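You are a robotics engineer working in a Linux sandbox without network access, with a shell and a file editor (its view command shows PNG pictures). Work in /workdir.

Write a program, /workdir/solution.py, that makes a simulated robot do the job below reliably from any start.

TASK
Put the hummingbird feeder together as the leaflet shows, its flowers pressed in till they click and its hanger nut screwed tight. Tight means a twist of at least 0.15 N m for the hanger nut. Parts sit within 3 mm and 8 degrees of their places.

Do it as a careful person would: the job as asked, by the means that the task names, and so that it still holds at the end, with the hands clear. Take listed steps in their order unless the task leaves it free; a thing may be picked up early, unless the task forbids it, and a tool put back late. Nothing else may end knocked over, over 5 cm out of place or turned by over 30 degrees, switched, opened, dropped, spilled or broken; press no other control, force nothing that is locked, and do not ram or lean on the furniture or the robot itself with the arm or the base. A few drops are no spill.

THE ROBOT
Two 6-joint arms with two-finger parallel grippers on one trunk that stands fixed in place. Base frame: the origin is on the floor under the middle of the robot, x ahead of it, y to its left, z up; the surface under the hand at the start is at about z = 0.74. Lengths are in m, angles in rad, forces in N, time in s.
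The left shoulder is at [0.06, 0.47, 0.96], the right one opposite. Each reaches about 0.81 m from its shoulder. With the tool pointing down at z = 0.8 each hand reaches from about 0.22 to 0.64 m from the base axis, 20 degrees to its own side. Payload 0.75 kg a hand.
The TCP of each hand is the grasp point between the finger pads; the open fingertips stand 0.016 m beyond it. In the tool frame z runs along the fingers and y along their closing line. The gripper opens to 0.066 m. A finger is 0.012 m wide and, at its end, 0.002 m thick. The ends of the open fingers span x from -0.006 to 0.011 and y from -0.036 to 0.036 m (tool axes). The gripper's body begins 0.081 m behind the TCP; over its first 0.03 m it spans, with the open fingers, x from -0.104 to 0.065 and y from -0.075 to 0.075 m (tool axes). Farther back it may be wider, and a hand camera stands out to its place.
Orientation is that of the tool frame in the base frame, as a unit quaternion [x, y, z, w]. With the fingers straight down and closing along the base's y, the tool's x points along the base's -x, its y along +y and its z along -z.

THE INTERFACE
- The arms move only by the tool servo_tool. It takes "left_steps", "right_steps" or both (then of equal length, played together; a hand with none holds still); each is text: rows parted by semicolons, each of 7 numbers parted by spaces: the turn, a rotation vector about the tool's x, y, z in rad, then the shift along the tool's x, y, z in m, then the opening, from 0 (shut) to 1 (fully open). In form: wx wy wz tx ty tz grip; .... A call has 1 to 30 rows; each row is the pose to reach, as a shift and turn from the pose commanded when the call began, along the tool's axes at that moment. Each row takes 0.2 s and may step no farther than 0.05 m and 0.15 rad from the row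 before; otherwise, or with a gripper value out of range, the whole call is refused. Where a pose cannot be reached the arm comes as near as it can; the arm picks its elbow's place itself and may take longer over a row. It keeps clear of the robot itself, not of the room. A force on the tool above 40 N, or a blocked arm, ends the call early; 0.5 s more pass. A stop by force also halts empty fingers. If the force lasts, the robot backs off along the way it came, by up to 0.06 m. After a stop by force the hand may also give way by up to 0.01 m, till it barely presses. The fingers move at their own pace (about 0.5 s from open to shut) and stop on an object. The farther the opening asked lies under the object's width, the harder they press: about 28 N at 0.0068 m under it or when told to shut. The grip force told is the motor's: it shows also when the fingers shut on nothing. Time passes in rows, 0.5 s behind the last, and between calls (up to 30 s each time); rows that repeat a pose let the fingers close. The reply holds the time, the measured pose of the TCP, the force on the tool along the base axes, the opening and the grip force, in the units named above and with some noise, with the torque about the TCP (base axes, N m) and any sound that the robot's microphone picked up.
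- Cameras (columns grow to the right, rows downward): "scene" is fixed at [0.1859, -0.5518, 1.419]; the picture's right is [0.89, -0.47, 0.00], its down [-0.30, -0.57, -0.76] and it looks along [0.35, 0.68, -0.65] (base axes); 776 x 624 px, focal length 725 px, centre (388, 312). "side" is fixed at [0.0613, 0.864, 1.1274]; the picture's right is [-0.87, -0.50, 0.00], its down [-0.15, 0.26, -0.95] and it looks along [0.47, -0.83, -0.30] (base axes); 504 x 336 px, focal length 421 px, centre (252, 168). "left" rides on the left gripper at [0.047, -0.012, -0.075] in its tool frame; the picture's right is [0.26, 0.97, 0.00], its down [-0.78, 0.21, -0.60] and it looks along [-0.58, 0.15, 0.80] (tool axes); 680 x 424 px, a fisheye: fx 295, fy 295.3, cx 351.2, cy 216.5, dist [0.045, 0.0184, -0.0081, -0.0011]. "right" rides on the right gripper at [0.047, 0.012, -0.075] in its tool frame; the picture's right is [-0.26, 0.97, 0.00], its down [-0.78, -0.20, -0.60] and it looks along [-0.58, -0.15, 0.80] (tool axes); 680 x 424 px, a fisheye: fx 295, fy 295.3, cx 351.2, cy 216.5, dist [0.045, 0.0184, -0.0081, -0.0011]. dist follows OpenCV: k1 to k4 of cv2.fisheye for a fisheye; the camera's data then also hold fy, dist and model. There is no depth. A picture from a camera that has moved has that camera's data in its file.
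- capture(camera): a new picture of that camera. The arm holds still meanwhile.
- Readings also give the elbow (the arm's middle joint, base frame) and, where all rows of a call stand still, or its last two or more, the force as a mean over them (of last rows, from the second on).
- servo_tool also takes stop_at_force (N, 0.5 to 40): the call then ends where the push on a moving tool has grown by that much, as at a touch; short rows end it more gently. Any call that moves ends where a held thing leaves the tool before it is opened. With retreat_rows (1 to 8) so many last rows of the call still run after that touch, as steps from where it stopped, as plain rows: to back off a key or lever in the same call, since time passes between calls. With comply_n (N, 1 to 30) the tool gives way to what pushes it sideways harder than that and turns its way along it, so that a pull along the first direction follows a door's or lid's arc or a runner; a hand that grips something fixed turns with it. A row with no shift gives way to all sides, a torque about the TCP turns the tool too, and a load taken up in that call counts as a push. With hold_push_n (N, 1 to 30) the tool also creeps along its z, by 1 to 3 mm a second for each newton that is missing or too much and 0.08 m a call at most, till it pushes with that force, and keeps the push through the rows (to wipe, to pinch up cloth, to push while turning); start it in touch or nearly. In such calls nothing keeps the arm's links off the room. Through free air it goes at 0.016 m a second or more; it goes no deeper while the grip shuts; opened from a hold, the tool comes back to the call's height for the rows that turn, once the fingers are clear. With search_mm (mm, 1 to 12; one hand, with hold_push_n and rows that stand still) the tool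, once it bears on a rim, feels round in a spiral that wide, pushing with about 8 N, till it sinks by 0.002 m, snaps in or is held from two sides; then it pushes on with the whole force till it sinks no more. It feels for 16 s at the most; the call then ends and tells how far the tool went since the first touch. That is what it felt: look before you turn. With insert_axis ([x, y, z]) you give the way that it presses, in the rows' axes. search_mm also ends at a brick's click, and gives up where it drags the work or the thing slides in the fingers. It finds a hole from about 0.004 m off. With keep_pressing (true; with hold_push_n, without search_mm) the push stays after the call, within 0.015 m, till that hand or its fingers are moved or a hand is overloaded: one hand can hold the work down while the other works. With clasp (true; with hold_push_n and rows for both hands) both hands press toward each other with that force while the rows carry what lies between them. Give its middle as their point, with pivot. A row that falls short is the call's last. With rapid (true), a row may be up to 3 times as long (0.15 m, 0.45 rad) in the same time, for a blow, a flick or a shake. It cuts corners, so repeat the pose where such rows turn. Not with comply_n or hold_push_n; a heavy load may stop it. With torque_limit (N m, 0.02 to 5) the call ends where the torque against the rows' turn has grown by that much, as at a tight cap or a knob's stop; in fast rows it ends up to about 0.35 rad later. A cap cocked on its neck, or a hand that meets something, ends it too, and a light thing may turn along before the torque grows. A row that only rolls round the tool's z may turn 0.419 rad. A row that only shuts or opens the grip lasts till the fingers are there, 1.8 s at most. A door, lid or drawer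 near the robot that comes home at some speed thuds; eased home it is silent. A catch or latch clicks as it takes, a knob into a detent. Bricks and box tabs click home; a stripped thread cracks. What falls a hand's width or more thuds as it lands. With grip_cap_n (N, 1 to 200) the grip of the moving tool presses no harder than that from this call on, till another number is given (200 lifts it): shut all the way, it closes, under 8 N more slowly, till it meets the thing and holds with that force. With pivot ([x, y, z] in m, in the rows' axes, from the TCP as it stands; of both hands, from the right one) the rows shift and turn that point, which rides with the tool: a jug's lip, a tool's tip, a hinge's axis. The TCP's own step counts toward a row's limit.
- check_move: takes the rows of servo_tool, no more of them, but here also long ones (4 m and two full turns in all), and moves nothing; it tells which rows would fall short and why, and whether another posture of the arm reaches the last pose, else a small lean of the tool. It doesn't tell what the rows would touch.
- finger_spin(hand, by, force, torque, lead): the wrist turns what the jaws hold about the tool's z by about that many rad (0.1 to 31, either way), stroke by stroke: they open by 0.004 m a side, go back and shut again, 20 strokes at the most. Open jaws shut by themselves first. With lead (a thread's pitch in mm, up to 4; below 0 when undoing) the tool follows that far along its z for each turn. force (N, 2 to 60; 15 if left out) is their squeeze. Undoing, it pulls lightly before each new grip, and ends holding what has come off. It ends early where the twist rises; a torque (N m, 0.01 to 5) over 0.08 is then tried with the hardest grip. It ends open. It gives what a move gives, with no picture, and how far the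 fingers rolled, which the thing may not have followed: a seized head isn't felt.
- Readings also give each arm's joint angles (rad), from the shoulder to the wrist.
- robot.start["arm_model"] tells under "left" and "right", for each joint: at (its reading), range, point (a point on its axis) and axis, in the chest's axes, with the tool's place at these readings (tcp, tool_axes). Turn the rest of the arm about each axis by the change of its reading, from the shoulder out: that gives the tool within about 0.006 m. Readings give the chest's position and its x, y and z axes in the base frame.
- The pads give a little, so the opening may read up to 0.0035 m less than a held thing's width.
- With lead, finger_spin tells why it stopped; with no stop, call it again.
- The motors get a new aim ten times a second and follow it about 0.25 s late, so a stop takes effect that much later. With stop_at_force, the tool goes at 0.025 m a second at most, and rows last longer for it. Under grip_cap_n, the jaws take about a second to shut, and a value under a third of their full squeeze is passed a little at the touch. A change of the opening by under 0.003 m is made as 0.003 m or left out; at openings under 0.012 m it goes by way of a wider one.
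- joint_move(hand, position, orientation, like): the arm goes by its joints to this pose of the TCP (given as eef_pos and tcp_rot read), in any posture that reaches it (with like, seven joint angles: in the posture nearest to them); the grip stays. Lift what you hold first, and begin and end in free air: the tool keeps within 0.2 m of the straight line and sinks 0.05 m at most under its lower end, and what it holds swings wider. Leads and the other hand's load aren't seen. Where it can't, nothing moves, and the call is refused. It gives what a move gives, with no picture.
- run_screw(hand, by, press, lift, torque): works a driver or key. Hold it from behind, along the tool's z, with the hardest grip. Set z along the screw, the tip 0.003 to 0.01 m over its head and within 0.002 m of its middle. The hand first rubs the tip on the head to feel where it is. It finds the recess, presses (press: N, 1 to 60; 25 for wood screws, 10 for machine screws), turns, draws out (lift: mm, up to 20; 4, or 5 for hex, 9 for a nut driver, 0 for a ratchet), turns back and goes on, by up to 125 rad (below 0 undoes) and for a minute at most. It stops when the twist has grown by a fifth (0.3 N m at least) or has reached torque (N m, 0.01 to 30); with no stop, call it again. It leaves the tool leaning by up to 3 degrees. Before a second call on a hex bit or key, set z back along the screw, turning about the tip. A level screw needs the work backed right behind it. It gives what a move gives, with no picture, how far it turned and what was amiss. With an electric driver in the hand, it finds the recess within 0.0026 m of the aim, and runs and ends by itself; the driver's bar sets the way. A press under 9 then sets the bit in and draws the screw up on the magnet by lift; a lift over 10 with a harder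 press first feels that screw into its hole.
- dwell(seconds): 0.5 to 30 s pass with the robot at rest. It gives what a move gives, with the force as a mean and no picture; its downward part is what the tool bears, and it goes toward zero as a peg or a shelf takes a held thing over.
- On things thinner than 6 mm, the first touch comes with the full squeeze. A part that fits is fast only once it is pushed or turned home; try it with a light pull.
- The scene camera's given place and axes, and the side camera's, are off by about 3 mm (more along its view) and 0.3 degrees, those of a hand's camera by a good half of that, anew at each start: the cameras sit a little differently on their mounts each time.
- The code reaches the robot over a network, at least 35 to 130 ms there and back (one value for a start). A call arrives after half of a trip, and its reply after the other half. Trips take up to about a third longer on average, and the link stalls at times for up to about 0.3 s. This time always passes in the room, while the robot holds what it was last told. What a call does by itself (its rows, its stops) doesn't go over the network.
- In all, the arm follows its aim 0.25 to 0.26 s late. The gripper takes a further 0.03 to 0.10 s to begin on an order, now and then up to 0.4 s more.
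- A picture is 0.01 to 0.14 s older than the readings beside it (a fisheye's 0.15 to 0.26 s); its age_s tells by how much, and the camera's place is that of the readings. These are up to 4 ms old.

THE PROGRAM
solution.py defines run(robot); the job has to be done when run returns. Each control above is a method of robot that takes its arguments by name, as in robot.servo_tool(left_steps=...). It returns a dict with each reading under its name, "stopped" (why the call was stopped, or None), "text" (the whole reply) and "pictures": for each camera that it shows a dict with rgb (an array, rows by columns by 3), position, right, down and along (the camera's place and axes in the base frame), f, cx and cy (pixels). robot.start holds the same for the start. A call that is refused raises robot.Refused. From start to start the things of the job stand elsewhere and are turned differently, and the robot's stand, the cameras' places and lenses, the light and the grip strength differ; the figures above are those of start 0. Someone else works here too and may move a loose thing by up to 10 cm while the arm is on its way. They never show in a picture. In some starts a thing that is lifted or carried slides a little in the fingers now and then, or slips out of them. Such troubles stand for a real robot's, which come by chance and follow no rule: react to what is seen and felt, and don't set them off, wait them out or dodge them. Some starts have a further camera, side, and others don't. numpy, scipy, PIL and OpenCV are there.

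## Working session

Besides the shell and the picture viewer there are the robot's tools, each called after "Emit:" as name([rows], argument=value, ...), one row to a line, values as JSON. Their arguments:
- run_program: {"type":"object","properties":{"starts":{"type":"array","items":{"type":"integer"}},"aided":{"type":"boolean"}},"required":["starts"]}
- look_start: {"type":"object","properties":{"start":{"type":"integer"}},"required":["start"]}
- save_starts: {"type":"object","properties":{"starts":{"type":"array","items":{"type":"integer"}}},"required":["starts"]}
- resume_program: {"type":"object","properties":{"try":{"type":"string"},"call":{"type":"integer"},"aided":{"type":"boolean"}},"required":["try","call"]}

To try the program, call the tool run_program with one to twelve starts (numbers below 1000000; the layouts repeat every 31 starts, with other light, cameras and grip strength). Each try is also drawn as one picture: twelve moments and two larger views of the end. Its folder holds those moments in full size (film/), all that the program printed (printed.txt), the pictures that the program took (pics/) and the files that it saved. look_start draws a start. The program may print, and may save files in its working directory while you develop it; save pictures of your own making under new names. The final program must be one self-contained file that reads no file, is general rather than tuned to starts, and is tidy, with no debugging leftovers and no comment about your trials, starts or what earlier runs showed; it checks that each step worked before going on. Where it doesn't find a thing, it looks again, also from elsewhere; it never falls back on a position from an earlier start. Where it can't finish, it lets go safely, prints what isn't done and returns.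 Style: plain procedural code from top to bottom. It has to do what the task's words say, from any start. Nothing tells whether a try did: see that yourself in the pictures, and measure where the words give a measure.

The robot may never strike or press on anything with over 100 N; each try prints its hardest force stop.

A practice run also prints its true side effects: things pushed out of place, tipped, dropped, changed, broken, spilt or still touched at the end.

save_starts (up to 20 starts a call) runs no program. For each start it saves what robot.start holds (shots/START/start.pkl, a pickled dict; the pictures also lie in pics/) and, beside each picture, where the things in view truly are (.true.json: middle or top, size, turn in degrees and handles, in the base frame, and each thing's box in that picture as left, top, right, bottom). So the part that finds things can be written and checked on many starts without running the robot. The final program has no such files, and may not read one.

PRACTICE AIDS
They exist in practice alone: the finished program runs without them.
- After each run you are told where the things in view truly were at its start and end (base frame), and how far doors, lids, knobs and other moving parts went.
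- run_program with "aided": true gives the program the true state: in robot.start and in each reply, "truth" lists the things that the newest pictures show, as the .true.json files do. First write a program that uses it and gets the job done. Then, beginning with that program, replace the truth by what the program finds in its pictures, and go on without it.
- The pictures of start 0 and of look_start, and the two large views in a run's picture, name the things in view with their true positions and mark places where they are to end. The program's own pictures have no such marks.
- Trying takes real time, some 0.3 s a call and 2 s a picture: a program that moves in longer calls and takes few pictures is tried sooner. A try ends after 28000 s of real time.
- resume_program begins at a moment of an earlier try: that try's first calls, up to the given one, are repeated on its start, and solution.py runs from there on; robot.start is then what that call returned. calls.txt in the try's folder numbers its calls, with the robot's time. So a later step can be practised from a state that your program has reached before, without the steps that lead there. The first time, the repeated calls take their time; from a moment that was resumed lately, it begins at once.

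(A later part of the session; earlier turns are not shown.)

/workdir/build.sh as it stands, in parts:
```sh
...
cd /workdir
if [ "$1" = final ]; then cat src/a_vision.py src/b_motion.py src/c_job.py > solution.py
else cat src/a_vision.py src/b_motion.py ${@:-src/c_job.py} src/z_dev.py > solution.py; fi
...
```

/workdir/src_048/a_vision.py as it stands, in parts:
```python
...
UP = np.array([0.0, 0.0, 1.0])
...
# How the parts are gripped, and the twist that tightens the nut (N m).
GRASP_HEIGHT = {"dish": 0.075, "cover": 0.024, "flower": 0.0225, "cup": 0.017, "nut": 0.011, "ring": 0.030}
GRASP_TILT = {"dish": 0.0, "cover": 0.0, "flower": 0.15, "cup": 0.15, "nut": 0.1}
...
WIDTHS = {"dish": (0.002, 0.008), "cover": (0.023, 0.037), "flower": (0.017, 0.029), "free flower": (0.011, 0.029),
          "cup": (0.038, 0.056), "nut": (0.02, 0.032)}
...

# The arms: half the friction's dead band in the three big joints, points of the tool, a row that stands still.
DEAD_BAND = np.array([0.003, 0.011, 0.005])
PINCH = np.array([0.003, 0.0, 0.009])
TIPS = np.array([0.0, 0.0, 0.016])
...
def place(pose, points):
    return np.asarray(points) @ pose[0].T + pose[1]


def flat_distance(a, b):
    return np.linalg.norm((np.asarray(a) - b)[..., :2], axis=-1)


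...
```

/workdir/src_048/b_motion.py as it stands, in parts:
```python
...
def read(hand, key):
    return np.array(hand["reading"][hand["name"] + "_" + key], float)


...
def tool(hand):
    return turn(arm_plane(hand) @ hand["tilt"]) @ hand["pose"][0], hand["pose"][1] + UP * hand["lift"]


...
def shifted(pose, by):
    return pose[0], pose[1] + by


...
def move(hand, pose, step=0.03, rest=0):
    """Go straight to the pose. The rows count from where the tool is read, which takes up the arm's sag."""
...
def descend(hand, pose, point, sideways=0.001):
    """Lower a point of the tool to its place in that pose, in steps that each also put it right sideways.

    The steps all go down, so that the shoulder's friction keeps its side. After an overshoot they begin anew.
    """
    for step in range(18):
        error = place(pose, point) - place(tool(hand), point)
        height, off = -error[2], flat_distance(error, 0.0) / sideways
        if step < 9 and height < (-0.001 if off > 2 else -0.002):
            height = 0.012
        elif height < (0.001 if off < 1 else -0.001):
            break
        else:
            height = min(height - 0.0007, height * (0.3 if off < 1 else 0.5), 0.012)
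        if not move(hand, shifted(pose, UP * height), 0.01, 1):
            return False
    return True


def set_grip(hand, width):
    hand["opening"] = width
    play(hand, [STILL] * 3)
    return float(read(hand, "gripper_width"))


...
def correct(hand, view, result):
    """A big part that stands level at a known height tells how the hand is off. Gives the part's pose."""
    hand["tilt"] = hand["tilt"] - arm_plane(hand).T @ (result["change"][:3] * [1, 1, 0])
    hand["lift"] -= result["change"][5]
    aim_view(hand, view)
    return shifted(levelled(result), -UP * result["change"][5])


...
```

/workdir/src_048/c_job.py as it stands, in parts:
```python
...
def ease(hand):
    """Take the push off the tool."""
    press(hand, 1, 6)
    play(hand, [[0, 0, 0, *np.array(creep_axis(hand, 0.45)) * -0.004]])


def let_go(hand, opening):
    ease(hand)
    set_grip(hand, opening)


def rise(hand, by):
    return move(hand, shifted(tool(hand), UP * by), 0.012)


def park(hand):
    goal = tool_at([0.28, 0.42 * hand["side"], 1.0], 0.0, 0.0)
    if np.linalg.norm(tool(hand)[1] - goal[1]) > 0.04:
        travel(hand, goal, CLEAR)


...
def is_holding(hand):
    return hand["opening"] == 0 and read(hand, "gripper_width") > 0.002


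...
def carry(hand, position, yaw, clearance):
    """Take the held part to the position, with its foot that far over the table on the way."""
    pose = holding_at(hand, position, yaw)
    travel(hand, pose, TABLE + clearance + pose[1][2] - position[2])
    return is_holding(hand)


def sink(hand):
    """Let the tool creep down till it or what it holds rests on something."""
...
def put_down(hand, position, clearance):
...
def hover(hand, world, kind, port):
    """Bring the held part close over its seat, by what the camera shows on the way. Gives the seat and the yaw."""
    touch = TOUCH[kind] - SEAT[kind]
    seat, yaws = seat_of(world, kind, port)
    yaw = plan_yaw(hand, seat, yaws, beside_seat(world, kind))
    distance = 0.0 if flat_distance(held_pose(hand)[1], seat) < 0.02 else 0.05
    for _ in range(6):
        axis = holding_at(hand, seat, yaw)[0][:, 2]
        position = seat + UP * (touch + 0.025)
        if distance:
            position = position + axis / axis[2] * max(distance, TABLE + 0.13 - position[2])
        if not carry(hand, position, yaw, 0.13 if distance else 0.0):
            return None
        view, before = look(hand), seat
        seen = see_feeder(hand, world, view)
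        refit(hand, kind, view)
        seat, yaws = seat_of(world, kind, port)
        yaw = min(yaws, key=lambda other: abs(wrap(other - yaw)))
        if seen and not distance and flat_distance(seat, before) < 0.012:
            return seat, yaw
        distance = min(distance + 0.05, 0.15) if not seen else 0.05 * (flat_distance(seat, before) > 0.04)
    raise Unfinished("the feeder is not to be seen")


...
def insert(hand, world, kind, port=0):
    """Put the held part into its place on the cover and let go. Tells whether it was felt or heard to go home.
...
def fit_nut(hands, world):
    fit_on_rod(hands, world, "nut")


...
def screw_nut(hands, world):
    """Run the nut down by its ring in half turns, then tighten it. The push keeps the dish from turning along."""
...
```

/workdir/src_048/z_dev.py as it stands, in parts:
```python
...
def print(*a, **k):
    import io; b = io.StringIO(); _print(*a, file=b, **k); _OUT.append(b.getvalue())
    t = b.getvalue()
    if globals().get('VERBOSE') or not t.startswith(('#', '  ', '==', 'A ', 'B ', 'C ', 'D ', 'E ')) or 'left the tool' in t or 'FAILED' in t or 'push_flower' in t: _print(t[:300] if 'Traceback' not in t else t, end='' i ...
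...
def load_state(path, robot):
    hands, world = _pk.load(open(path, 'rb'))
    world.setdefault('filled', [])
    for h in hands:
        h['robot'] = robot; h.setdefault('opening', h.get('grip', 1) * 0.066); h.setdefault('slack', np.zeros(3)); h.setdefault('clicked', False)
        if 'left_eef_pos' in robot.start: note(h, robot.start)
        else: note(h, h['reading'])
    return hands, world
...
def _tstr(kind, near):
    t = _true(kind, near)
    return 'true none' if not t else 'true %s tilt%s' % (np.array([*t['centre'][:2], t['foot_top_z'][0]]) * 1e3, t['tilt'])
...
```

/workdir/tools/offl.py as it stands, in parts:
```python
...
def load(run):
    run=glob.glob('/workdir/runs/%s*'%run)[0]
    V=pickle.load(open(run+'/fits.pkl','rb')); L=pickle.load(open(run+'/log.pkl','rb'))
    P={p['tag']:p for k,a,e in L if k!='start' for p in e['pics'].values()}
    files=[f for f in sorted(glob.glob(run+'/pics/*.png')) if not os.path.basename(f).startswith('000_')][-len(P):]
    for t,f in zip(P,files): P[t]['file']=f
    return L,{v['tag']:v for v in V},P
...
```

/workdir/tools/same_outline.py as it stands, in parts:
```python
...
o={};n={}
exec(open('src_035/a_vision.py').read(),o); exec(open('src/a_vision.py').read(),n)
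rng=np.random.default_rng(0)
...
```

View /workdir/runs/048_start121/film.png

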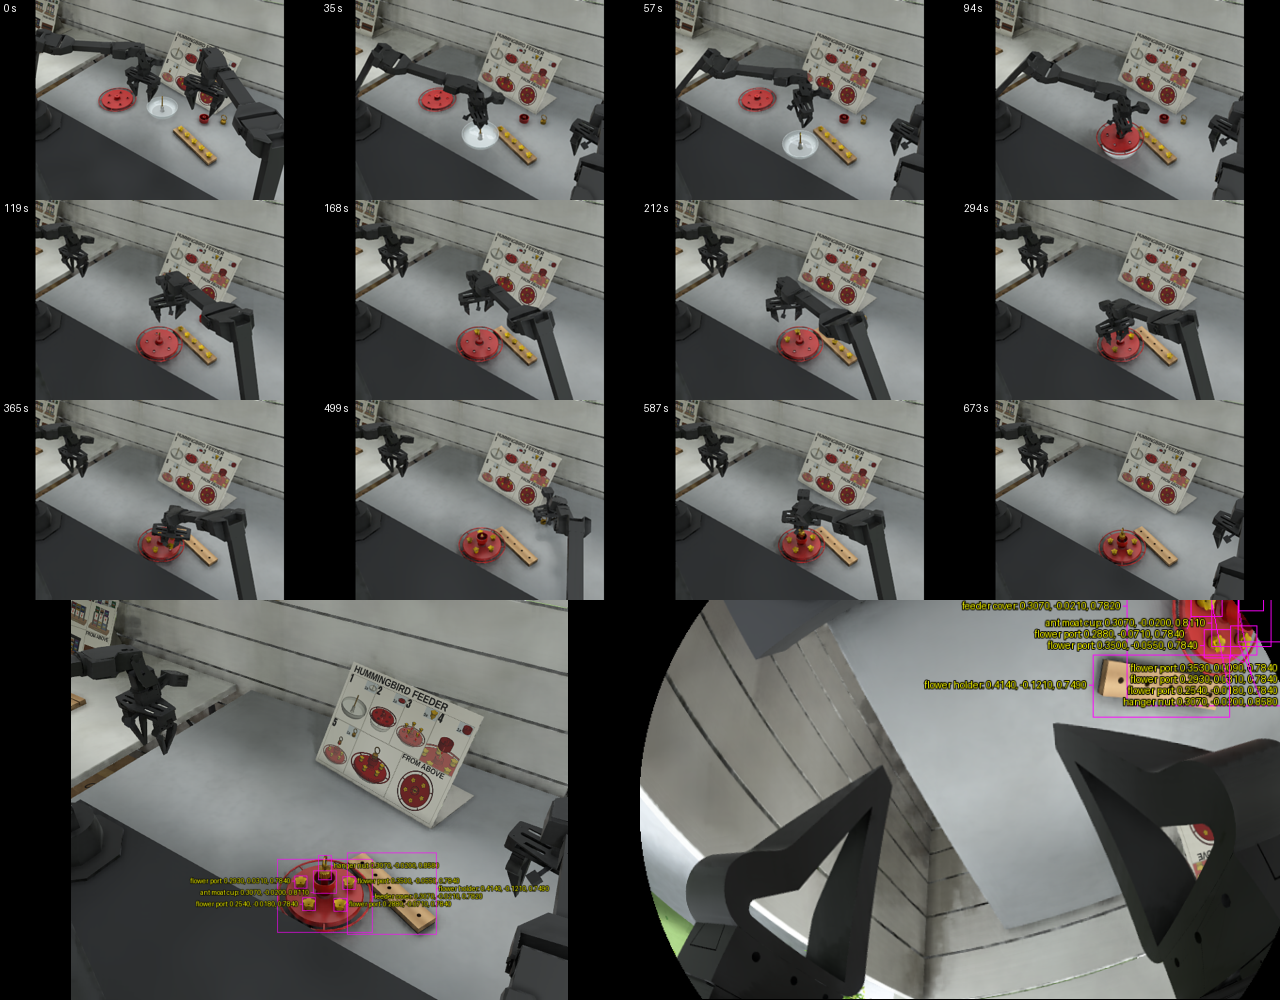

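```bash
cd /workdir && cat > tools/calls.py <<'E'
# calls.py run hand from to
import sys,glob,pickle,numpy as np
from scipy.spatial.transform import Rotation as R
np.set_printoptions(precision=1,suppress=True,linewidth=200)
L=pickle.load(open(glob.glob('/workdir/runs/%s*'%sys.argv[1])[0]+'/log.pkl','rb')); h=sys.argv[2]
for i in range(int(sys.argv[3]),int(sys.argv[4])+1):
    k,a,e=L[i]
    if k=='capture': print(i,'capture',a); continue
    s=a.get(h+'_steps')
    if s is None: print(i,'other hand'); continue
    last=np.array(s.split(';')[-1].split(),float); M=R.from_quat(e[h+'_tcp_rot']).as_matrix()
    print(i,'n%d'%len(s.split(';')),'cmd',M@last[3:6]*1e3,'pos',np.array(e[h+'_eef_pos'])*1e3,'F',np.array(e[h+'_contact_force']),'w%.1f'%(e[h+'_gripper_width']*1e3),{x:v for x,v in a.items() if 'steps' not in x and x!='insert_axis'} or '',e['stopped'] and 'STOP' or '')
E
python3 tools/calls.py 048_start122 right 295 313; python3 tools/calls.py 048_start121 right 405 453; python3 tools/ov.py 048_start121 view/a.png 3 0.65 - $(seq 445 514)
```

```text
295 capture {'camera': 'right'}
296 n4 cmd [ 28.6  18.1 -82.3] pos [ 594.5 -219.1  834.8] F [-3.9 -2.   2.4] w60.0  
297 capture {'camera': 'right'}
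298 n5 cmd [  9.4   6.  -44.5] pos [ 603.1 -215.4  788. ] F [-11.8  -4.4   2.3] w60.0  
299 capture {'camera': 'right'}
300 n3 cmd [  3.5  10.3 -17.3] pos [ 607.7 -205.8  770.6] F [-11.8  -4.8   2.6] w60.0  
301 n2 cmd [ 2.8 -4.7 -5.9] pos [ 609.5 -206.8  764.3] F [-13.1  -4.3   2. ] w60.0  
302 n2 cmd [-3.3 -1.6 -7.2] pos [ 610.8 -206.3  762.6] F [5.4 1.3 6. ] w59.7  
303 n2 cmd [-1.8 -0.9 -1.9] pos [ 610.7 -206.3  762.6] F [7.1 4.5 6.1] w59.7  
304 n2 cmd [-1.7 -0.9 -1.9] pos [ 610.4 -206.3  762.6] F [-0.6  0.5  5.4] w60.0  
305 n2 cmd [-1.4 -0.9 -1.9] pos [ 608.9 -207.4  762.3] F [-7.1 -2.1  5.2] w60.0  
306 n2 cmd [-2.5 -1.7 -5.7] pos [ 609.4 -207.5  762.5] F [ 5.   3.  11.3] w60.0  
307 n2 cmd [ -1.5  -0.1 -12.7] pos [ 609.7 -207.6  762.1] F [-10.3  -3.8  19.5] w59.7  
308 n2 cmd [-2.1  3.2 -2.3] pos [ 609.7 -207.4  761.9] F [-13.5  -5.7  22.8] w59.4  
309 n2 cmd [-3.6 -1.  -5.4] pos [ 610.  -207.4  761.8] F [-3.4 -1.6 25. ] w59.4  
310 n2 cmd [-1.   0.2 -2.1] pos [ 610.1 -207.4  761.7] F [-1.2  0.2 26.9] w59.4  
311 n2 cmd [-1.1  0.2 -2. ] pos [ 610.  -207.5  761.7] F [-4.6 -2.1 28.4] w59.4  
312 n2 cmd [ -2.2  -0.1 -12.2] pos [ 609.5 -207.5  762.8] F [-6.1 -1.8  3.3] w59.7  STOP
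313 n4 cmd [ -8.  -13.8  57.8] pos [ 600.2 -219.3  810.6] F [13.2  5.7 -3.8] w60.0  
405 capture {'camera': 'right'}
406 n5 cmd [ 34.8  14.9 -94.9] pos [ 610.  -177.2  831.9] F [2.1 0.5 4.2] w60.1  
407 capture {'camera': 'right'}
408 n5 cmd [ 11.3  19.6 -49.9] pos [ 622.1 -162.   776. ] F [-11.3  -5.6   2.8] w60.1  
409 capture {'camera': 'right'}
410 n3 cmd [ 3.6  7.2 -9.4] pos [ 626.3 -153.5  767.1] F [-13.3  -7.    2. ] w60.1  
411 n2 cmd [ 0.4 -1.  -7.2] pos [ 627.8 -154.7  762. ] F [-4.8 -3.3  3. ] w60.1  
412 n2 cmd [-1.2  0.3 -3.6] pos [ 628.2 -154.5  761.2] F [-9.1 -4.7  3.9] w60.3  
413 n2 cmd [-3.9 -1.1 -5.4] pos [ 628.5 -154.4  760.8] F [8.  3.  7.1] w59.8  
414 n2 cmd [0.9 1.3 1.6] pos [ 627.1 -154.4  761.1] F [-9.6 -5.   5.8] w60.3  
415 n2 cmd [-3.1 -1.4 -6.6] pos [ 627.6 -154.5  760.7] F [6.  1.6 9.6] w59.6  
416 n2 cmd [-1.   0.  -2.7] pos [ 627.6 -154.4  760.6] F [ 5.2  0.9 11.8] w59.6  
417 n2 cmd [-1.  -0.1 -2.6] pos [ 627.6 -154.4  760.6] F [ 4.2  1.2 12.4] w59.8  
418 n2 cmd [1.7 1.3 1. ] pos [ 627.5 -154.5  760.6] F [-13.4  -9.6  14.4] w59.8  
419 n2 cmd [-3.5 -1.3 -6.3] pos [ 627.6 -154.4  760.3] F [-2.7 -2.9 16.8] w59.4  
420 n2 cmd [1.7 1.3 1.2] pos [ 627.6 -154.4  760.4] F [-14.3  -8.3  16.9] w59.6  
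421 n2 cmd [-1.  -0.1 -2.5] pos [ 627.8 -154.4  760.4] F [-13.5  -9.8  19.1] w59.4  
422 n2 cmd [-3.8 -1.4 -6.1] pos [ 627.9 -154.2  760.3] F [ 1.6 -1.3 19.2] w59.4  
423 n2 cmd [1.4 1.1 1.2] pos [ 627.8 -154.3  760.4] F [-11.3  -7.6  20. ] w59.6  
424 n2 cmd [-1.2 -0.2 -2.5] pos [ 627.5 -154.3  760.2] F [-13.1  -7.6  21.9] w59.6  
425 n2 cmd [-0.9 -0.2 -2.4] pos [ 627.7 -154.3  760.1] F [-6.1 -4.2 21.1] w59.6  
426 n2 cmd [-3.6 -1.4 -5.6] pos [ 627.7 -154.2  760.1] F [-2.1 -3.1 21.9] w59.6  
427 n2 cmd [-1.1 -0.3 -2.3] pos [ 627.9 -154.2  760.1] F [-1.6 -3.4 24. ] w59.6  
428 capture {'camera': 'right'}
429 n2 cmd [ 1.2  0.7 13.1] pos [ 627.4 -154.1  760.5] F [ 7.3  1.9 13.5] w60.1  
430 n2 cmd [ 0.6 -4.7 -1.6] pos [ 627.4 -154.2  760.6] F [10.5  4.6 13.5] w60.1  
431 n2 cmd [-1.3 -1.2 -1.6] pos [ 627.  -154.1  760.5] F [ 2.6  0.5 13.1] w60.3  
432 n2 cmd [ -2.   -1.9 -11.7] pos [ 627.2 -154.2  760.2] F [-6.6 -4.9 19.6] w60.3  
433 n2 cmd [-1.1 -1.2 -1.4] pos [ 627.3 -154.3  760.4] F [-5.3 -1.9 20.1] w60.3  
434 n2 cmd [ 0.  -0.5  9.2] pos [ 626.6 -154.4  760.6] F [14.   5.7 12.7] w60.5  
435 n2 cmd [ -4.3  -3.  -16.6] pos [ 626.9 -154.5  760.1] F [14.1  6.9 22. ] w60.1  
436 n2 cmd [-0.8 -0.9 -1.9] pos [ 626.9 -154.3  759.8] F [12.7  5.1 22.1] w60.1  
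437 n2 cmd [-0.8 -1.1 -1.7] pos [ 626.9 -154.2  759.9] F [ 3.3  0.6 22.3] w60.1  
438 n2 cmd [-0.8 -1.2 -1.8] pos [ 627.  -154.2  760.1] F [ 3.   0.  22.3] w60.3  
439 n2 cmd [-0.9 -1.2 -1.4] pos [ 627.1 -154.1  760.1] F [17.1  7.5 22.2] w60.5  
440 n2 cmd [-1.  -1.3 -1.4] pos [ 626.9 -154.3  760. ] F [21.1 10.  21.1] w60.5  
441 n2 cmd [-0.8 -1.1 -1.9] pos [ 626.7 -154.4  760.1] F [ 4.1  2.9 21.7] w60.5  
442 n2 cmd [-0.6 -1.  -1.9] pos [ 626.7 -154.4  760. ] F [21.8 11.1 21.6] w60.5  
443 n2 cmd [-0.6 -1.  -1.9] pos [ 626.3 -154.1  760. ] F [15.3  8.  21.6] w60.7  
444 n2 cmd [ 1.7 -4.7 -1.9] pos [ 626.6 -154.3  760.2] F [20.9 11.  23.2] w60.7  
445 n2 cmd [-0.5 -1.1 -2. ] pos [ 626.7 -154.4  760.1] F [17.9 10.  25.4] w60.3  
446 n2 cmd [ -1.8  -1.6 -12.6] pos [ 626.7 -154.5  759.9] F [ 3.3  2.8 31.4] w60.3  
447 n3 cmd [0. 0. 0.] pos [ 633.5 -168.8  758.9] F [ 8.1  1.5 32.8] w26.2  
448 n3 cmd [ 5.   2.6 45.3] pos [ 618.  -175.3  759.2] F [ 6.   1.6 14.3] w26.2  
449 capture {'camera': 'right'}
450 n6 cmd [ 16.9   8.  133.9] pos [ 603.8 -178.8  838. ] F [ 1.3  0.4 -4.9] w3.4  
451 n15 cmd [-287.3  228.3   39.2] pos [290.3  -7.  926.9] F [-0.6 -0.5 -4.8] w3.4  
452 capture {'camera': 'right'}
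453 n3 cmd [ 23.7  18.  -53. ] pos [313.4  12.8 894.3] F [-3.7 -5.7  5.4] w3.6  
```

View /workdir/view/a.png

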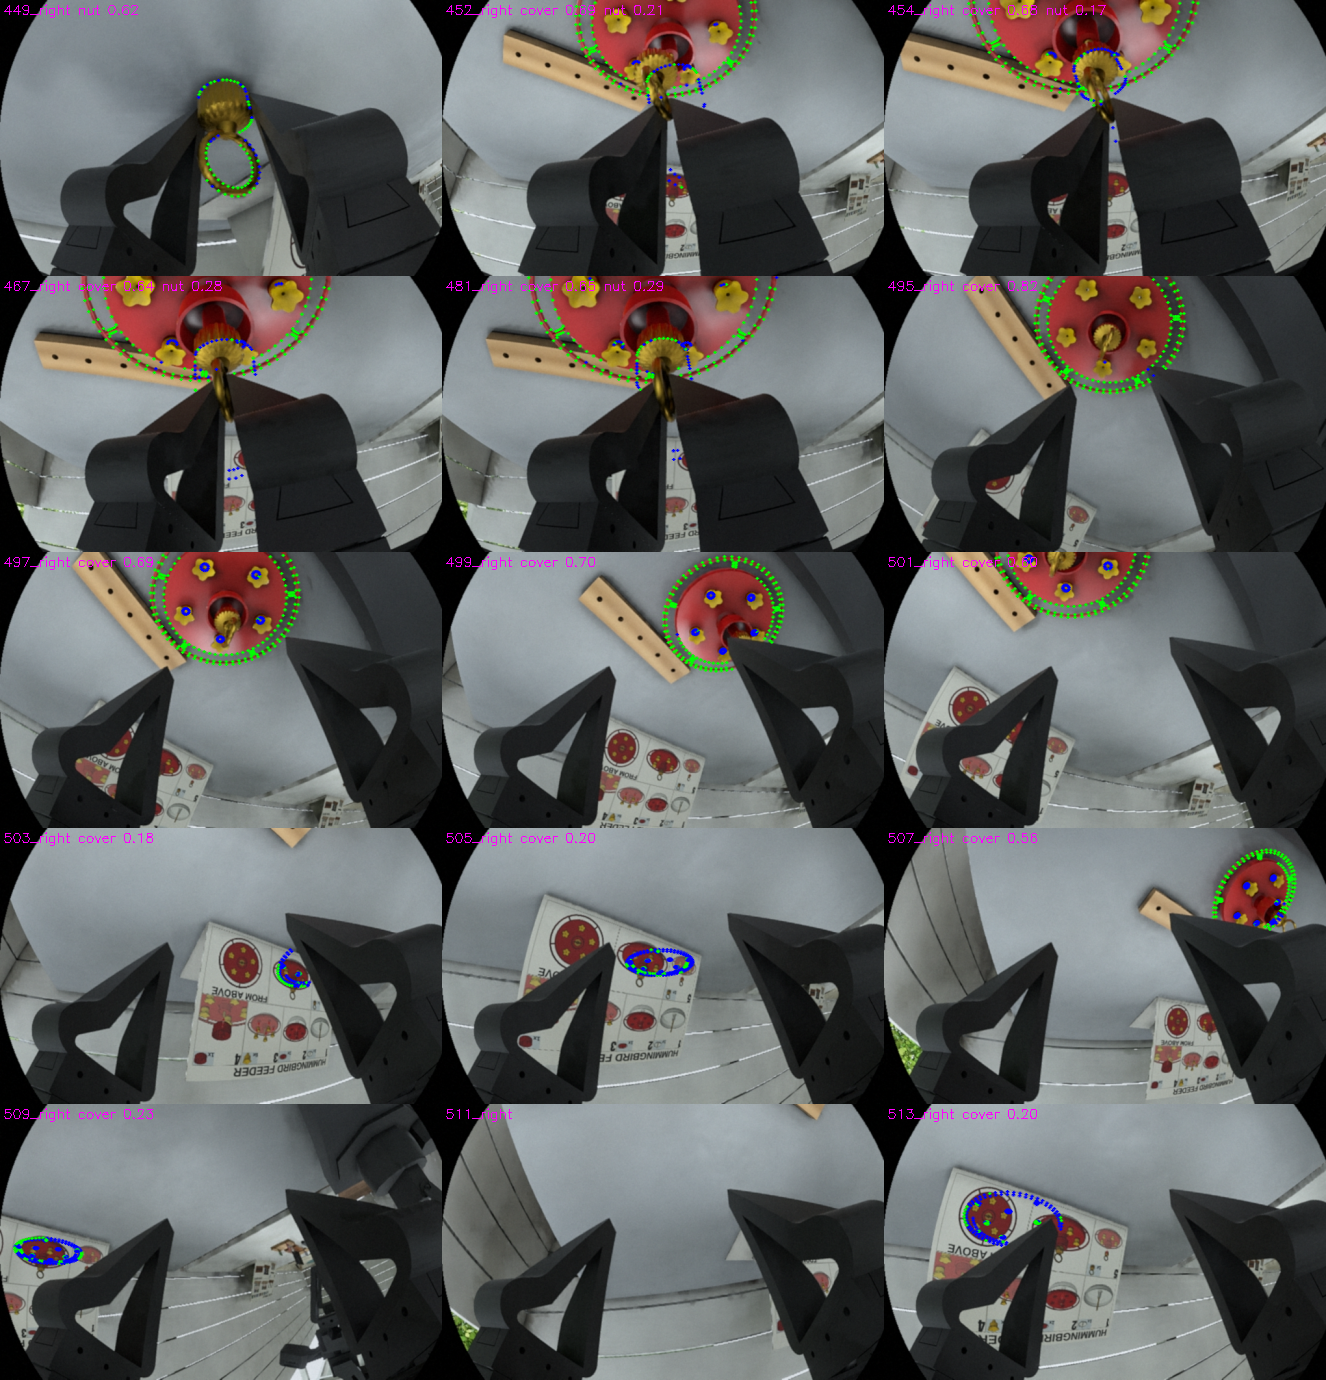

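```bash
cd /workdir && cat > tools/touch.py <<'E'
import sys,glob,pickle,re,numpy as np
np.set_printoptions(precision=1,suppress=True,linewidth=200)
for d in sorted(glob.glob('/workdir/runs/03[3-6]*')+glob.glob('/workdir/runs/04[08]*')+[x for a in sys.argv[1:] for x in glob.glob('/workdir/runs/%s*'%a)]):
    try: L=pickle.load(open(d+'/log.pkl','rb')); T=open(d+'/dev.txt').read()
    except Exception: continue
    out=[]
    for m in re.finditer(r'#(\d+)  reach (nut|cup) tilt (\d+) (\[.*?\]|FAILED)',T):
        i=int(m[1]); h='right' if 'right_steps' in L[i][1] or L[i][1].get('camera')=='right' else 'left'
        j=i; fs=[]; caps=0
        while caps<2:
            if L[j][0]=='capture': caps+=1
            else: fs.append(L[j][2][h+'_contact_force'][2]); z=L[j][2][h+'_eef_pos'][2] if len(fs)==1 else z
            j-=1
        out.append('%s t%s n%d Fmax %.0f z%.1f %s'%(m[2],m[3],len(fs),max(fs),z*1e3,m[4]))
    print(d[14:],' | '.join(out[:3]))
E
python3 tools/touch.py; python3 - <<'E'
import pickle,numpy as np,sys
sys.path.insert(0,'/workdir')
np.set_printoptions(precision=4,suppress=True)
d='/workdir/runs/048_start121/'
for n in ('fit_on_rodcup','fit_on_rodnut'):
    H,W=pickle.load(open(d+n+'.pkl','rb')); print(n,H[1]['tilt']*57.3,H[1]['lift'],W['cover'][1])
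for v in pickle.load(open(d+'fits.pkl','rb')):
    if v['tag'] and 450<int(v['tag'][:3])<502 and 'cover' in v['fits']:
        f=v['fits']['cover']; print(v['tag'],'%.2f'%f['score'],f['pose'][1],f['pose'][0][:,2])
E
python3 tools/calls.py 048_start121 right 453 496
```

```text
033_start6 cup t23 n4 Fmax 4 z764.2 [ 3.6 -0.6  9.4] | nut t15 n10 Fmax 3 z759.7 [ 3.9 -0.5  8.8]
033_start7 cup t32 n6 Fmax 4 z769.6 [ 1.  -1.7  8.4] | nut t32 n5 Fmax 6 z753.5 [0.9 0.1 9. ]
033_start8 cup t28 n5 Fmax 4 z758.4 [2.9 0.6 8.4] | nut t18 n15 Fmax 9 z753.3 [ 3.5 -1.   7.9]
033_start9 cup t27 n10 Fmax 4 z767.6 [3.5 0.5 9.4] | nut t25 n6 Fmax 3 z759.6 [3.2 0.9 8.1]
034_start8 
035_start10 cup t18 n5 Fmax 3 z763.3 [3.1 2.  7.5] | nut t8 n3 Fmax 3 z760.4 [1.8 0.4 8.8]
035_start11 cup t18 n3 Fmax 3 z764.2 [ 4.2 -0.1  8.2] | nut t20 n21 Fmax 12 z756.3 [3.1 1.3 8.3]
035_start12 cup t35 n10 Fmax 4 z766.3 [ 1.7 -0.3  9.1] | nut t8 n4 Fmax 4 z757.5 [3.4 0.7 7.6]
035_start13 cup t12 n4 Fmax 3 z767.0 [ 3.6 -0.7  9. ] | nut t12 n7 Fmax 4 z761.0 [ 3.4 -0.7  9.1]
035_start14 cup t15 n8 Fmax 3 z763.0 [0.9 0.4 8.1] | nut t5 n6 Fmax 3 z757.7 [ 2.1 -0.   7.3]
035_start15 cup t25 n9 Fmax 3 z765.0 [ 1.9 -0.8  8.6] | nut t10 n6 Fmax 3 z758.6 [ 3.2 -0.6  8. ]
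035_start16 cup t28 n4 Fmax 4 z766.2 [ 3.7 -0.7  8.4] | nut t28 n4 Fmax 4 z756.1 [ 2.7 -0.3  8.4]
035_start17 cup t25 n3 Fmax 3 z764.5 [ 3.7 -0.6  8.3] | nut t8 n4 Fmax 3 z759.4 [3.5 0.1 8.4]
036_start18 
036_start19 cup t32 n3 Fmax 3 z768.6 [ 4.3 -0.8  8.8] | nut t12 n5 Fmax 4 z757.6 [0.8 0.7 8.4]
040_start18 cup t30 n4 Fmax 3 z767.8 [ 3.2 -0.4  8.6] | nut t30 n6 Fmax 3 z758.4 [2.9 1.3 7.4]
040_start20 cup t18 n4 Fmax 3 z766.6 [ 3.1 -1.4  8.6] | nut t25 n4 Fmax 4 z758.9 [2.8 0.3 8.6]
048_start118 cup t20 n4 Fmax 4 z766.5 [2.9 0.5 8.7] | nut t23 n5 Fmax 4 z759.5 [ 3.5 -0.1  8.3]
048_start119 cup t18 n11 Fmax 3 z763.0 [ 1.8 -1.   7.6] | nut t30 n6 Fmax 3 z755.7 [3.5 0.1 8.3]
048_start120 cup t30 n3 Fmax 4 z763.9 [ 3.6 -1.1  8.5] | nut t8 n16 Fmax 4 z759.5 [3.4 0.4 9.5]
048_start121 cup t28 n18 Fmax 4 z768.6 [3.2 0.7 9.1] | nut t28 n27 Fmax 38 z761.1 FAILED | nut t28 n36 Fmax 31 z759.9 [ 5.2 -0.1 10.7]
048_start122 cup t35 n4 Fmax 3 z771.1 [2.2 0.7 7.7] | nut t18 n14 Fmax 28 z762.8 FAILED | nut t18 n33 Fmax 37 z762.6 FAILED
048_start123 cup t23 n3 Fmax 3 z769.6 [2.6 0.7 9.2] | nut t25 n5 Fmax 4 z762.6 [ 2.9 -0.   7.9]
fit_on_rodcup [3.1086 0.3536 0.    ] -0.0005739524756420865 [0.3103 0.0074 0.767 ]
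fit_on_rodnut [3.1247 1.4958 0.    ] -0.022022034478907694 [ 0.3052 -0.0008  0.767 ]
452_right 0.69 [0.3134 0.0089 0.7676] [-0.0183 -0.0081  0.9998]
454_right 0.68 [0.3122 0.0042 0.7674] [-0.0043 -0.0022  1.    ]
467_right 0.64 [0.3079 0.0016 0.7797] [0.0104 0.0059 0.9999]
481_right 0.65 [0.3047 0.0007 0.7753] [ 0.0046 -0.0137  0.9999]
495_right 0.82 [ 0.3072 -0.0044  0.7398] [-0.0068 -0.0203  0.9998]
497_right 0.69 [ 0.3067 -0.0028  0.7426] [-0.0209 -0.0254  0.9995]
499_right 0.70 [ 0.2976 -0.0062  0.7441] [-0.0207 -0.0068  0.9998]
501_right 0.60 [ 0.3151 -0.0052  0.7425] [-0.0121 -0.0258  0.9996]
453 n3 cmd [ 23.7  18.  -53. ] pos [313.4  12.8 894.3] F [-3.7 -5.7  5.4] w3.6  
454 capture {'camera': 'right'}
455 n4 cmd [ -3.3  -9.5 -19.8] pos [315.7   9.5 884.1] F [ 0.6  3.8 11.6] w3.2  
456 n3 cmd [ -7.   -4.4 -11.1] pos [314.8   9.  883.2] F [ 5.5  9.  15.2] w3.2  
457 n3 cmd [ -4.2  -7.4 -22.3] pos [313.    7.  875.5] F [ 1.9 -2.  19.4] w3.2  
458 n2 cmd [-1.5 -3.4 -6.7] pos [312.9   7.  875.3] F [ 3.2  3.6 24.5] w3.2  
459 n2 cmd [-1.4 -3.4 -6.6] pos [312.8   6.9 875.1] F [ 6.   7.4 28.7] w3.2  
460 n2 cmd [-1.3 -3.3 -6.5] pos [312.7   6.8 875. ] F [ 5.1  6.3 31.2] w3.2  
461 n2 cmd [-1.1 -3.2 -6.5] pos [313.2   7.  875.3] F [1.  1.9 0.8] w3.2  STOP
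462 n10 cmd [0. 0. 0.] pos [314.    9.4 875.2] F [-1.3 -1.9  3. ] w3.2 {'hold_push_n': 3} 
463 n6 cmd [0. 0. 0.] pos [314.    9.4 875.2] F [-1.6 -0.8  3.8] w3.2 {'hold_push_n': 1} 
464 n1 cmd [0.6 1.5 3.6] pos [313.6   8.8 875.3] F [-1.  -3.8  0.5] w3.2  
465 n2 cmd [ 2.4  5.3 35.2] pos [312.6   8.  887.7] F [ 0.4  1.  -8.8] w3.2  
466 n2 cmd [ -1.8  -4.4 -15.5] pos [313.    4.8 887.8] F [-3.1 -9.4 -2.8] w3.2  
467 capture {'camera': 'right'}
468 n2 cmd [-6.  -6.3  2.1] pos [309.8   2.2 884.3] F [ 3.1  6.8 -4.6] w3.2  
469 n2 cmd [-1.5 -2.1 -4.8] pos [308.1  -0.3 879.7] F [ 3.8  8.  -4.4] w3.2  
470 n2 cmd [ -0.4  -1.2 -15. ] pos [306.6   0.4 875.7] F [-0.6  0.2  0.6] w3.2  
471 n2 cmd [2.9 2.7 2.6] pos [306.9   0.1 875.6] F [-3.3 -8.9 -0.3] w3.2  
472 n2 cmd [ 1.5 -0.  -0.7] pos [307.4   0.8 875.7] F [-3.4 -7.9  0.3] w3.2  
473 n2 cmd [ 1.8 -1.2 -0.7] pos [308.5   1.3 875.4] F [-3.5 -9.4  1.8] w3.2  
474 n2 cmd [-0.6 -2.5  7.6] pos [308.9   0.9 875.2] F [ 1.8  7.1 -2.5] w3.2  
475 n2 cmd [-0.6 -0.8 -0.7] pos [308.4   0.6 874.9] F [ 3.1  8.9 -2.8] w3.2  
476 n10 cmd [ -0.6  -1.7 -11.6] pos [309.    1.1 875. ] F [0.3 4.3 2.8] w3.2 {'hold_push_n': 3} 
477 n6 cmd [0. 0. 0.] pos [309.   1. 875.] F [-0.2 -0.6  1.7] w3.2 {'hold_push_n': 1} 
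478 n1 cmd [0.6 1.6 3.6] pos [308.7  -0.7 874.7] F [-2.2 -6.1 -0.9] w3.2  
479 n2 cmd [ 0.3  0.7 20. ] pos [306.9  -4.9 877.2] F [-0.1 -0.1 -8.1] w3.2  
480 n1 cmd [ 2.4  7.1 19.8] pos [310.    2.4 895.9] F [-1.   1.2 -7.8] w3.2  
481 capture {'camera': 'right'}
482 n2 cmd [-9.8 -5.5 -9.9] pos [305.6  -0.9 891.8] F [ 5.4 11.6 -5.9] w3.2  
483 n2 cmd [-0.9 -0.9 -4.4] pos [305.3  -2.6 888.9] F [ 4.7 11.6 -4.4] w3.2  
484 n2 cmd [ -0.1   2.1 -11.1] pos [305.2  -2.2 886.6] F [-3.7 -9.8 -2.2] w3.2  
485 n2 cmd [-0.5  0.3 -2.5] pos [304.5  -1.1 885.9] F [-2.  -6.3 -0.7] w3.2  
486 n2 cmd [ 0.2 -0.8 -1.4] pos [304.5  -1.3 884. ] F [-2.1 -5.8 -1.5] w3.2  
487 n10 cmd [-0.9 -2.5 -2.9] pos [305.2  -0.  875.2] F [2.1 2.4 2.6] w3.2 {'hold_push_n': 3} 
488 n10 cmd [0. 0. 0.] pos [305.3  -0.1 875.1] F [1.9 1.9 3.8] w3.2 {'hold_push_n': 3} 
489 n6 cmd [0. 0. 0.] pos [305.3  -0.4 875. ] F [-0.1 -3.2  1.5] w3.2 {'hold_push_n': 1} 
490 n1 cmd [0.6 1.6 3.6] pos [304.5  -1.7 874.9] F [-2.3 -6.7 -0.8] w3.2  
491 n3 cmd [0. 0. 0.] pos [304.8  -1.9 875.1] F [-1.4 -6.8  1.6] w60.1  
492 n5 cmd [ 0.6  1.8 61.5] pos [304.8  -1.8 923.8] F [ 0.5  0.3 -4.4] w60.1  
493 n2 cmd [-0.1 -0.  38.2] pos [304.5  -1.8 962.1] F [ 0.5  0.6 -5.2] w42.0  
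494 n7 cmd [ -0.3  -6.3 -18.9] pos [305.3   1.2 955.8] F [ -6.5 -11.3  -1.7] w42.0  
495 capture {'camera': 'right'}
496 n2 cmd [-14.5 -28.9   7.5] pos [292.4 -23.4 960.4] F [4.4 9.7 0.1] w65.9  
```

```bash
cd /workdir && python3 - <<'E'
p='src/b_motion.py'; s=open(p).read()
s=s.replace('''    The steps all go down, so that the shoulder's friction keeps its side. After an overshoot they begin anew.
    """
    for step in range(18):
        error = place(pose, point) - place(tool(hand), point)
        height, off = -error[2], flat_distance(error, 0.0) / sideways
        if step < 9''','''    The steps all go down, so that the shoulder's friction keeps its side. After an overshoot they begin anew.
    A touch ends them. Tells whether the point has about got there.
    """
    for step in range(18):
        error = place(pose, point) - place(tool(hand), point)
        height, off = -error[2], flat_distance(error, 0.0) / sideways
        if step and read(hand, "contact_force")[2] > BEARING:
            ease(hand)
            return height < 0.005
        if step < 9''')
s=s.replace('''    hand["lift"] -= result["change"][5]
''','''    hand["lift"] = np.clip(hand["lift"] - result["change"][5], -0.008, 0.008)
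''')
open(p,'w').write(s)
p='src/a_vision.py'; s=open(p).read()
s=s.replace('''# The arms: half the friction's dead band in the three big joints, points of the tool, a row that stands still.
DEAD_BAND = np.array([0.003, 0.011, 0.005])
''','''# The arms: half the friction's dead band in the three big joints, and an upward force that is more than friction (N).
DEAD_BAND = np.array([0.003, 0.011, 0.005])
BEARING = 11.0

# Points of the tool, and a row that stands still.
''')
s=s.replace('"nut": 0.011, "ring"','"nut": 0.012, "ring"')
open(p,'w').write(s)
E
cat > tools/fz.py <<'E'
import sys,glob,pickle,re,numpy as np
rows=[]
for d in sorted(glob.glob('/workdir/runs/035*')+glob.glob('/workdir/runs/04[0468]*')):
    L=pickle.load(open(d+'/log.pkl','rb')); n=0; hi=[]
    for i,(k,a,e) in enumerate(L):
        if k!='servo_tool' or 'hold_push_n' in a: continue
        h='right' if 'right_steps' in a else 'left'; s=a[h+'_steps'].split(';')
        if len(s)>4 or not np.any(np.array(s[-1].split(),float)[:6]): continue
        n+=1; f=e[h+'_contact_force'][2]; rows.append(f)
        if f>8: hi.append('%d:%.0f@%.0f,%.0f,%.0f'%(i,f,*(np.array(e[h+'_eef_pos'])*1e3)))
    print(d[14:],n,len(hi),' '.join(hi[:7]))
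print(np.percentile(rows,[50,90,95,98,99]))
E
python3 tools/fz.py
```

```text
035_start10 273 0 
035_start11 298 7 438:9@593,-211,756 439:10@593,-211,756 440:12@593,-211,756 441:12@594,-210,756 442:12@593,-210,756 443:10@593,-208,756 444:10@593,-208,756
035_start12 307 0 
035_start13 262 0 
035_start14 278 0 
035_start15 247 0 
035_start16 265 1 582:9@328,14,868
035_start17 300 0 
040_start18 237 0 
040_start20 221 0 
044_start20 212 20 297:32@401,25,772 309:9@410,35,780 331:10@420,-3,776 332:12@420,-4,776 334:12@420,-3,776 335:14@420,-3,776 336:16@420,-3,776
046_start14 401 0 
048_start118 280 0 
048_start119 295 0 
048_start120 301 0 
048_start121 294 61 377:9@629,-154,761 378:8@629,-154,761 379:10@628,-154,761 380:10@628,-154,761 381:12@628,-154,761 382:13@628,-154,761 383:13@629,-154,761
048_start122 274 94 306:11@609,-208,762 307:20@610,-208,762 308:23@610,-207,762 309:25@610,-207,762 310:27@610,-207,762 311:28@610,-208,762 326:12@610,-207,762
048_start123 270 0 
[ 1.7    3.4    5.1   19.472 24.7  ]
```

```bash
cd /workdir && sed -i 's/^BEARING = 11.0/BEARING = 10.0/' src/a_vision.py && python3 - <<'E'
p='src/c_job.py'; s=open(p).read()
s=s.replace('''    """Bring the held part close over its seat, by what the camera shows on the way. Gives the seat and the yaw."""
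''','''    """Bring the held part close over its seat, by what the camera shows on the way. Gives the seat and the yaw.

    Gives None if the part has left the fingers, or has slid so far that it had to be put down again.
    """
''')
s=s.replace('''        if not carry(hand, position, yaw, 0.13 if distance else 0.0):
            return None
''','''        if carry(hand, position, yaw, 0.13 if distance else 0.0) and read(hand, "gripper_width") < WIDTHS[kind][0]:
            put_down(hand, hand["source"], 0.15)
        if not is_holding(hand):
            return None
''')
open(p,'w').write(s)
E
cat > exp/e_nut.py <<'E'


_pick = pick
_done = [not RING]
def pick(hands, world, kind, target):
    hand = _pick(hands, world, kind, target)
    if not _done[0]:
        _done[0] = True
        sink(hand); let_go(hand, 0.06)
        move(hand, shifted(tool(hand), UP * 0.026), 0.01, 2)
        print('F ring grip', set_grip(hand, 0.0))
        rise(hand, 0.035)
    return hand


def run(robot):
    hands, world = load_state(STATE, robot)
    try:
        fit_nut(hands, world)
        print('F nut on', _tstr('nut', world['cover'][1]))
        if not RING: screw_nut(hands, world)
    except Unfinished as e:
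        print('F unfinished', e)
    for hand in hands: park(hand)
E
cat > exp/state.py <<'E'
STATE = '/workdir/runs/048_start122/fit_on_rodcup.pkl'
RING = True
E
./build.sh src/c_job.py exp/state.py exp/e_nut.py
```

```text
1616 solution.py
```

Emit:
resume_program(try="048_start122", call=291, aided=true)

```text
start 122: the program ran to its end; ended at 521 s after 90 calls; force stops 0; side effects: none; picture: runs/049_start122/film.png
truly, at the start (base frame, m): feeder dish middle [0.454, 0.103, 0.789], turned -89.0 degrees; feeder cover middle [0.458, 0.369, 0.755], turned -78.0 degrees; ant moat cup middle [0.613, -0.059, 0.754], turned -111.0 degrees; flower port middle [0.483, -0.086, 0.761], turned -90.0 degrees; flower port middle [0.483, -0.133, 0.761], turned -90.0 degrees; flower port middle [0.483, -0.18, 0.761], turned -90.0 degrees; flower port middle [0.483, -0.227, 0.761], turned -90.0 degrees; flower port middle [0.483, -0.274, 0.761], turned -90.0 degrees; hanger nut middle [0.602, -0.212, 0.766], turned -118.0 degrees; flower holder middle [0.483, -0.18, 0.749], turned -90.0 degrees
truly, at the end (base frame, m): feeder dish middle [0.321, -0.001, 0.789], turned -100.0 degrees; feeder cover middle [0.321, -0.002, 0.782], turned -121.0 degrees; ant moat cup middle [0.321, -0.002, 0.811], turned -132.0 degrees; flower port middle [0.333, 0.05, 0.784], turned -48.0 degrees; flower port middle [0.375, 0.002, 0.784], turned -49.0 degrees; flower port middle [0.275, 0.026, 0.784], turned -51.0 degrees; flower port middle [0.342, -0.052, 0.784], turned -49.0 degrees; flower port middle [0.28, -0.038, 0.784], turned -52.0 degrees; hanger nut middle [0.321, -0.001, 0.858], turned -154.0 degrees; flower holder middle [0.478, -0.183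, 0.749], turned -90.0 degrees
F ring grip 0.0027
#53  reach nut tilt 15 FAILED sc 0.00
F nut on true [321.  -1. 831.] tilt0
END rel -54 dish -100
```

```bash
cd /workdir && cut -c1-200 runs/049_start122/dev.txt; python3 tools/calls.py 049 right 4 58 | cut -c1-130; python3 tools/ov.py 049 view/a.png 3 0.65 - 49 50 51 52 53 54 55 56 57 58
```

```text
#4 locate nut right [ 609.8 -202.2  741.6] sc 0.85 true [ 602. -212.  740.] tilt0 lift 2.7 tilt [-1.4 -0.7]
#18  reach nut tilt 18 [ 3.7 -0.8  8.9] sc 0.52
#21  refit nut w24.3 True d[-1.7 -1.3  0.3] rot[ 1.5 -0.1  3.5] sc 0.76 / cover 
F ring grip 0.0027
#45 locate cover left [320.8  -4.6 767. ] sc 0.72 true [321.  -1. 767.] tilt0 lift 3.1 tilt [-1.9  0.1]
   seated? nut 0 False 0.14
#48 locate cover right [313.1   8.  767. ] sc 0.60 true [321.  -1. 767.] tilt0 lift 0.9 tilt [-1.8  2.4]
   seated? nut 0 False 0.19
#51 locate nut right [ 608.6 -206.5  743. ] sc 0.92 true [ 609. -211.  740.] tilt0 lift 0.9 tilt [-1.8  2.4]
#53  reach nut tilt 15 FAILED sc 0.00
#60 locate nut right [ 656.7 -260.   743.1] sc 0.86 true [ 656. -262.  740.] tilt0 lift 0.9 tilt [-1.8  2.4]
#68  reach nut tilt 23 [ 2.5 -0.8  8.6] sc 0.61
#71  refit nut w26.1 True d[ 0.1 -0.7  0.1] rot[0.5 0.1 0.3] sc 0.58 / cover 
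#74  refit nut w26.1 True d[ 0.1 -0.5  0.1] rot[ 0.1  0.1 -0.1] sc 0.65 / cover 0.60
#76  refit nut w26.1 True d[ 0.4 -0.4 -0.1] rot[ 0.1  0.  -0.4] sc 0.64 / cover 0.54
#76  hover est [ 4.3  2.2 27. ] tilt 0.6 true [ 4.2  2.9 27. ] tilt 1 ERR nut [ 0.1 -0.7  0. ]
#83  lowered nut True end [ 1.2 -1.3  0.1]
== state fit_on_rodnut at call 87
F nut on true [321.  -1. 831.] tilt0
END rel -54 dish -100
4 capture {'camera': 'right'}
5 n4 cmd [ 29.1  16.4 -69.1] pos [ 594.2 -213.4  848.9] F [-0.7  0.8  2.5] w60.0  
6 capture {'camera': 'right'}
7 n6 cmd [  8.4   1.9 -57. ] pos [ 600.4 -213.7  787.6] F [-11.2  -4.7   2.3] w60.0  
8 capture {'camera': 'right'}
9 n3 cmd [  5.7   8.  -14.6] pos [ 609.5 -209.5  772.7] F [-8.1 -5.1  2.9] w60.0  
10 n2 cmd [-1.5  1.  -5.9] pos [ 607.7 -207.8  767. ] F [-11.9  -5.6   2.7] w60.0  
11 n2 cmd [-2.5 -2.1 -7.5] pos [ 607.7 -207.8  762.9] F [-2.5 -2.   1.9] w60.0  
12 n2 cmd [ 0.4 -0.8 -1.4] pos [ 607.8 -207.8  762.5] F [0.2 0.4 2.8] w60.0  
13 n2 cmd [ 0.3 -0.8 -1.1] pos [ 607.8 -207.9  762.1] F [-4.2 -1.2  4.9] w60.0  
14 n2 cmd [ 0.3 -0.7 -0.8] pos [ 607.9 -208.   762.1] F [-6.5 -1.9  6.2] w60.0  
15 n2 cmd [ 0.2 -0.6 -0.8] pos [ 607.9 -208.   761.9] F [-2.1 -0.6  7.3] w59.7  
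16 capture {'camera': 'right'}
17 n2 cmd [ 1.1 -2.5 11.6] pos [ 607.6 -208.5  762.4] F [12.5  6.1 -2.1] w60.0  
18 n2 cmd [-1.3 -1.5 -0.7] pos [ 606.3 -208.9  762.4] F [ 6.7  4.3 -1.6] w60.0  
19 n3 cmd [0. 0. 0.] pos [ 605.9 -212.1  762. ] F [10.7  4.6  0. ] w24.3  
20 n3 cmd [ 3.6  1.7 38.2] pos [ 601.9 -213.7  785. ] F [ 2.2  2.  -5.5] w24.3  
21 capture {'camera': 'right'}
22 n10 cmd [ -6.2  -2.6 -16.6] pos [ 602.5 -213.9  761.8] F [-4.4 -1.2  4.5] w24.3 {'hold_push_n': 3} 
23 n10 cmd [0. 0. 0.] pos [ 604.  -213.5  761.9] F [1.6 1.1 5.4] w24.3 {'hold_push_n': 3} 
24 n6 cmd [0. 0. 0.] pos [ 603.3 -213.8  762. ] F [-10.   -4.    4.4] w24.3 {'hold_push_n': 1} 
25 n1 cmd [1.5 0.7 3.6] pos [ 602.4 -213.8  762. ] F [-9.9 -5.1  2.5] w24.3  
26 n3 cmd [0. 0. 0.] pos [ 604.  -213.8  762.1] F [-0.4 -0.3  2. ] w60.3  
27 n5 cmd [ 4.5  2.  39.2] pos [ 601.9 -214.   782.9] F [ 2.9  0.3 -4.9] w60.3  
28 n3 cmd [0. 0. 0.] pos [ 603.2 -214.3  788. ] F [ 2.6  0.9 -3.4] w2.7  
29 n3 cmd [ 0.4  0.1 35. ] pos [ 601.2 -215.2  815. ] F [ 2.2  0.8 -5.9] w2.7  
30 n3 cmd [-0.  -0.  73.6] pos [ 600.2 -215.5  889.1] F [ 1.   1.3 -5.3] w2.7  
31 n15 cmd [-306.3  214.6   20.3] pos [298.5  -4.7 929.7] F [-0.3 -3.3 -1.8] w2.7  
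32 n15 cmd [ 159.  -334.2  -42. ] pos [ 607.  -207.3  903.6] F [-12.9  -6.2  -1.7] w2.7  
33 n5 cmd [  -1.5   -2.4 -125. ] pos [ 607.7 -207.6  784.3] F [0.7 1.1 1.6] w2.7  
34 n3 cmd [ -2.3  -1.4 -10. ] pos [ 609.7 -206.9  783.7] F [ 3.8  1.9 11.4] w2.7  
35 n6 cmd [0. 0. 0.] pos [ 608.6 -207.5  784. ] F [-9.  -5.   3.8] w2.7 {'hold_push_n': 1} 
36 n1 cmd [1.5 0.8 3.6] pos [ 607.9 -207.5  784.3] F [-12.4  -6.3   3. ] w2.7  
37 n10 cmd [-2.7 -1.4 -3.3] pos [ 608.1 -207.3  784. ] F [-7.8 -4.6  5.6] w2.7 {'hold_push_n': 3} 
38 n6 cmd [0. 0. 0.] pos [ 608.  -207.3  784.1] F [-9.3 -5.3  4.7] w2.7 {'hold_push_n': 1} 
39 n1 cmd [1.5 0.8 3.6] pos [ 607.3 -207.8  783.8] F [-11.3  -5.2   3.5] w2.7  
40 n3 cmd [0. 0. 0.] pos [ 607.1 -207.7  783.2] F [-10.2  -5.5   1.7] w66.0  
41 n5 cmd [ 4.   1.9 63.3] pos [ 605.8 -208.1  826.6] F [ 0.7  0.7 -3.9] w66.0  
42 n4 cmd [ 0.  -0.  90.7] pos [ 605.6 -208.2  916.7] F [ 1.6  1.  -4.2] w66.0  
43 n16 cmd [-307.1 -189.1  167. ] pos [ 282.9 -420.6 1007.7] F [4.8 3.1 1. ] w66.0  
44 other hand
45 capture {'camera': 'left'}
46 other hand
47 n17 cmd [-320.7  221.1  -91.6] pos [302.1 -33.4 934.6] F [-5.3 -8.7 -1.3] w66.0  
48 capture {'camera': 'right'}
49 n14 cmd [ 124.7 -306.5  -47.1] pos [ 578.1 -214.6  916.8] F [-11.7  -5.3  -1.3] w66.0  
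50 n1 cmd [-3.7 -0.9  1.5] pos [ 577.6 -216.1  907.4] F [12.7  5.  -0.4] w66.0  
51 capture {'camera': 'right'}
52 n4 cmd [ 17.2   3.8 -82.5] pos [ 592.6 -211.4  841.8] F [ 0.  -0.8  3.1] w60.0  
53 capture {'camera': 'right'}
54 n4 cmd [-10.4  -2.2  61.3] pos [ 581.5 -214.3  886.1] F [12.2  5.6 -0.9] w60.0  
55 n2 cmd [ 2.6  1.3 36.5] pos [ 580.1 -214.1  916.7] F [ 2.   0.8 -4.7] w66.0  
56 n2 cmd [ -1.7 -12.2 -10. ] pos [ 576.9 -222.9  923.7] F [-11.9  -4.1  -0.9] w66.0  
57 n1 cmd [ -4.5   2.8 -18.1] pos [ 576.9 -221.4  911.4] F [ 0.9 -0.1  2.8] w66.0  
58 capture {'camera': 'right'}
```

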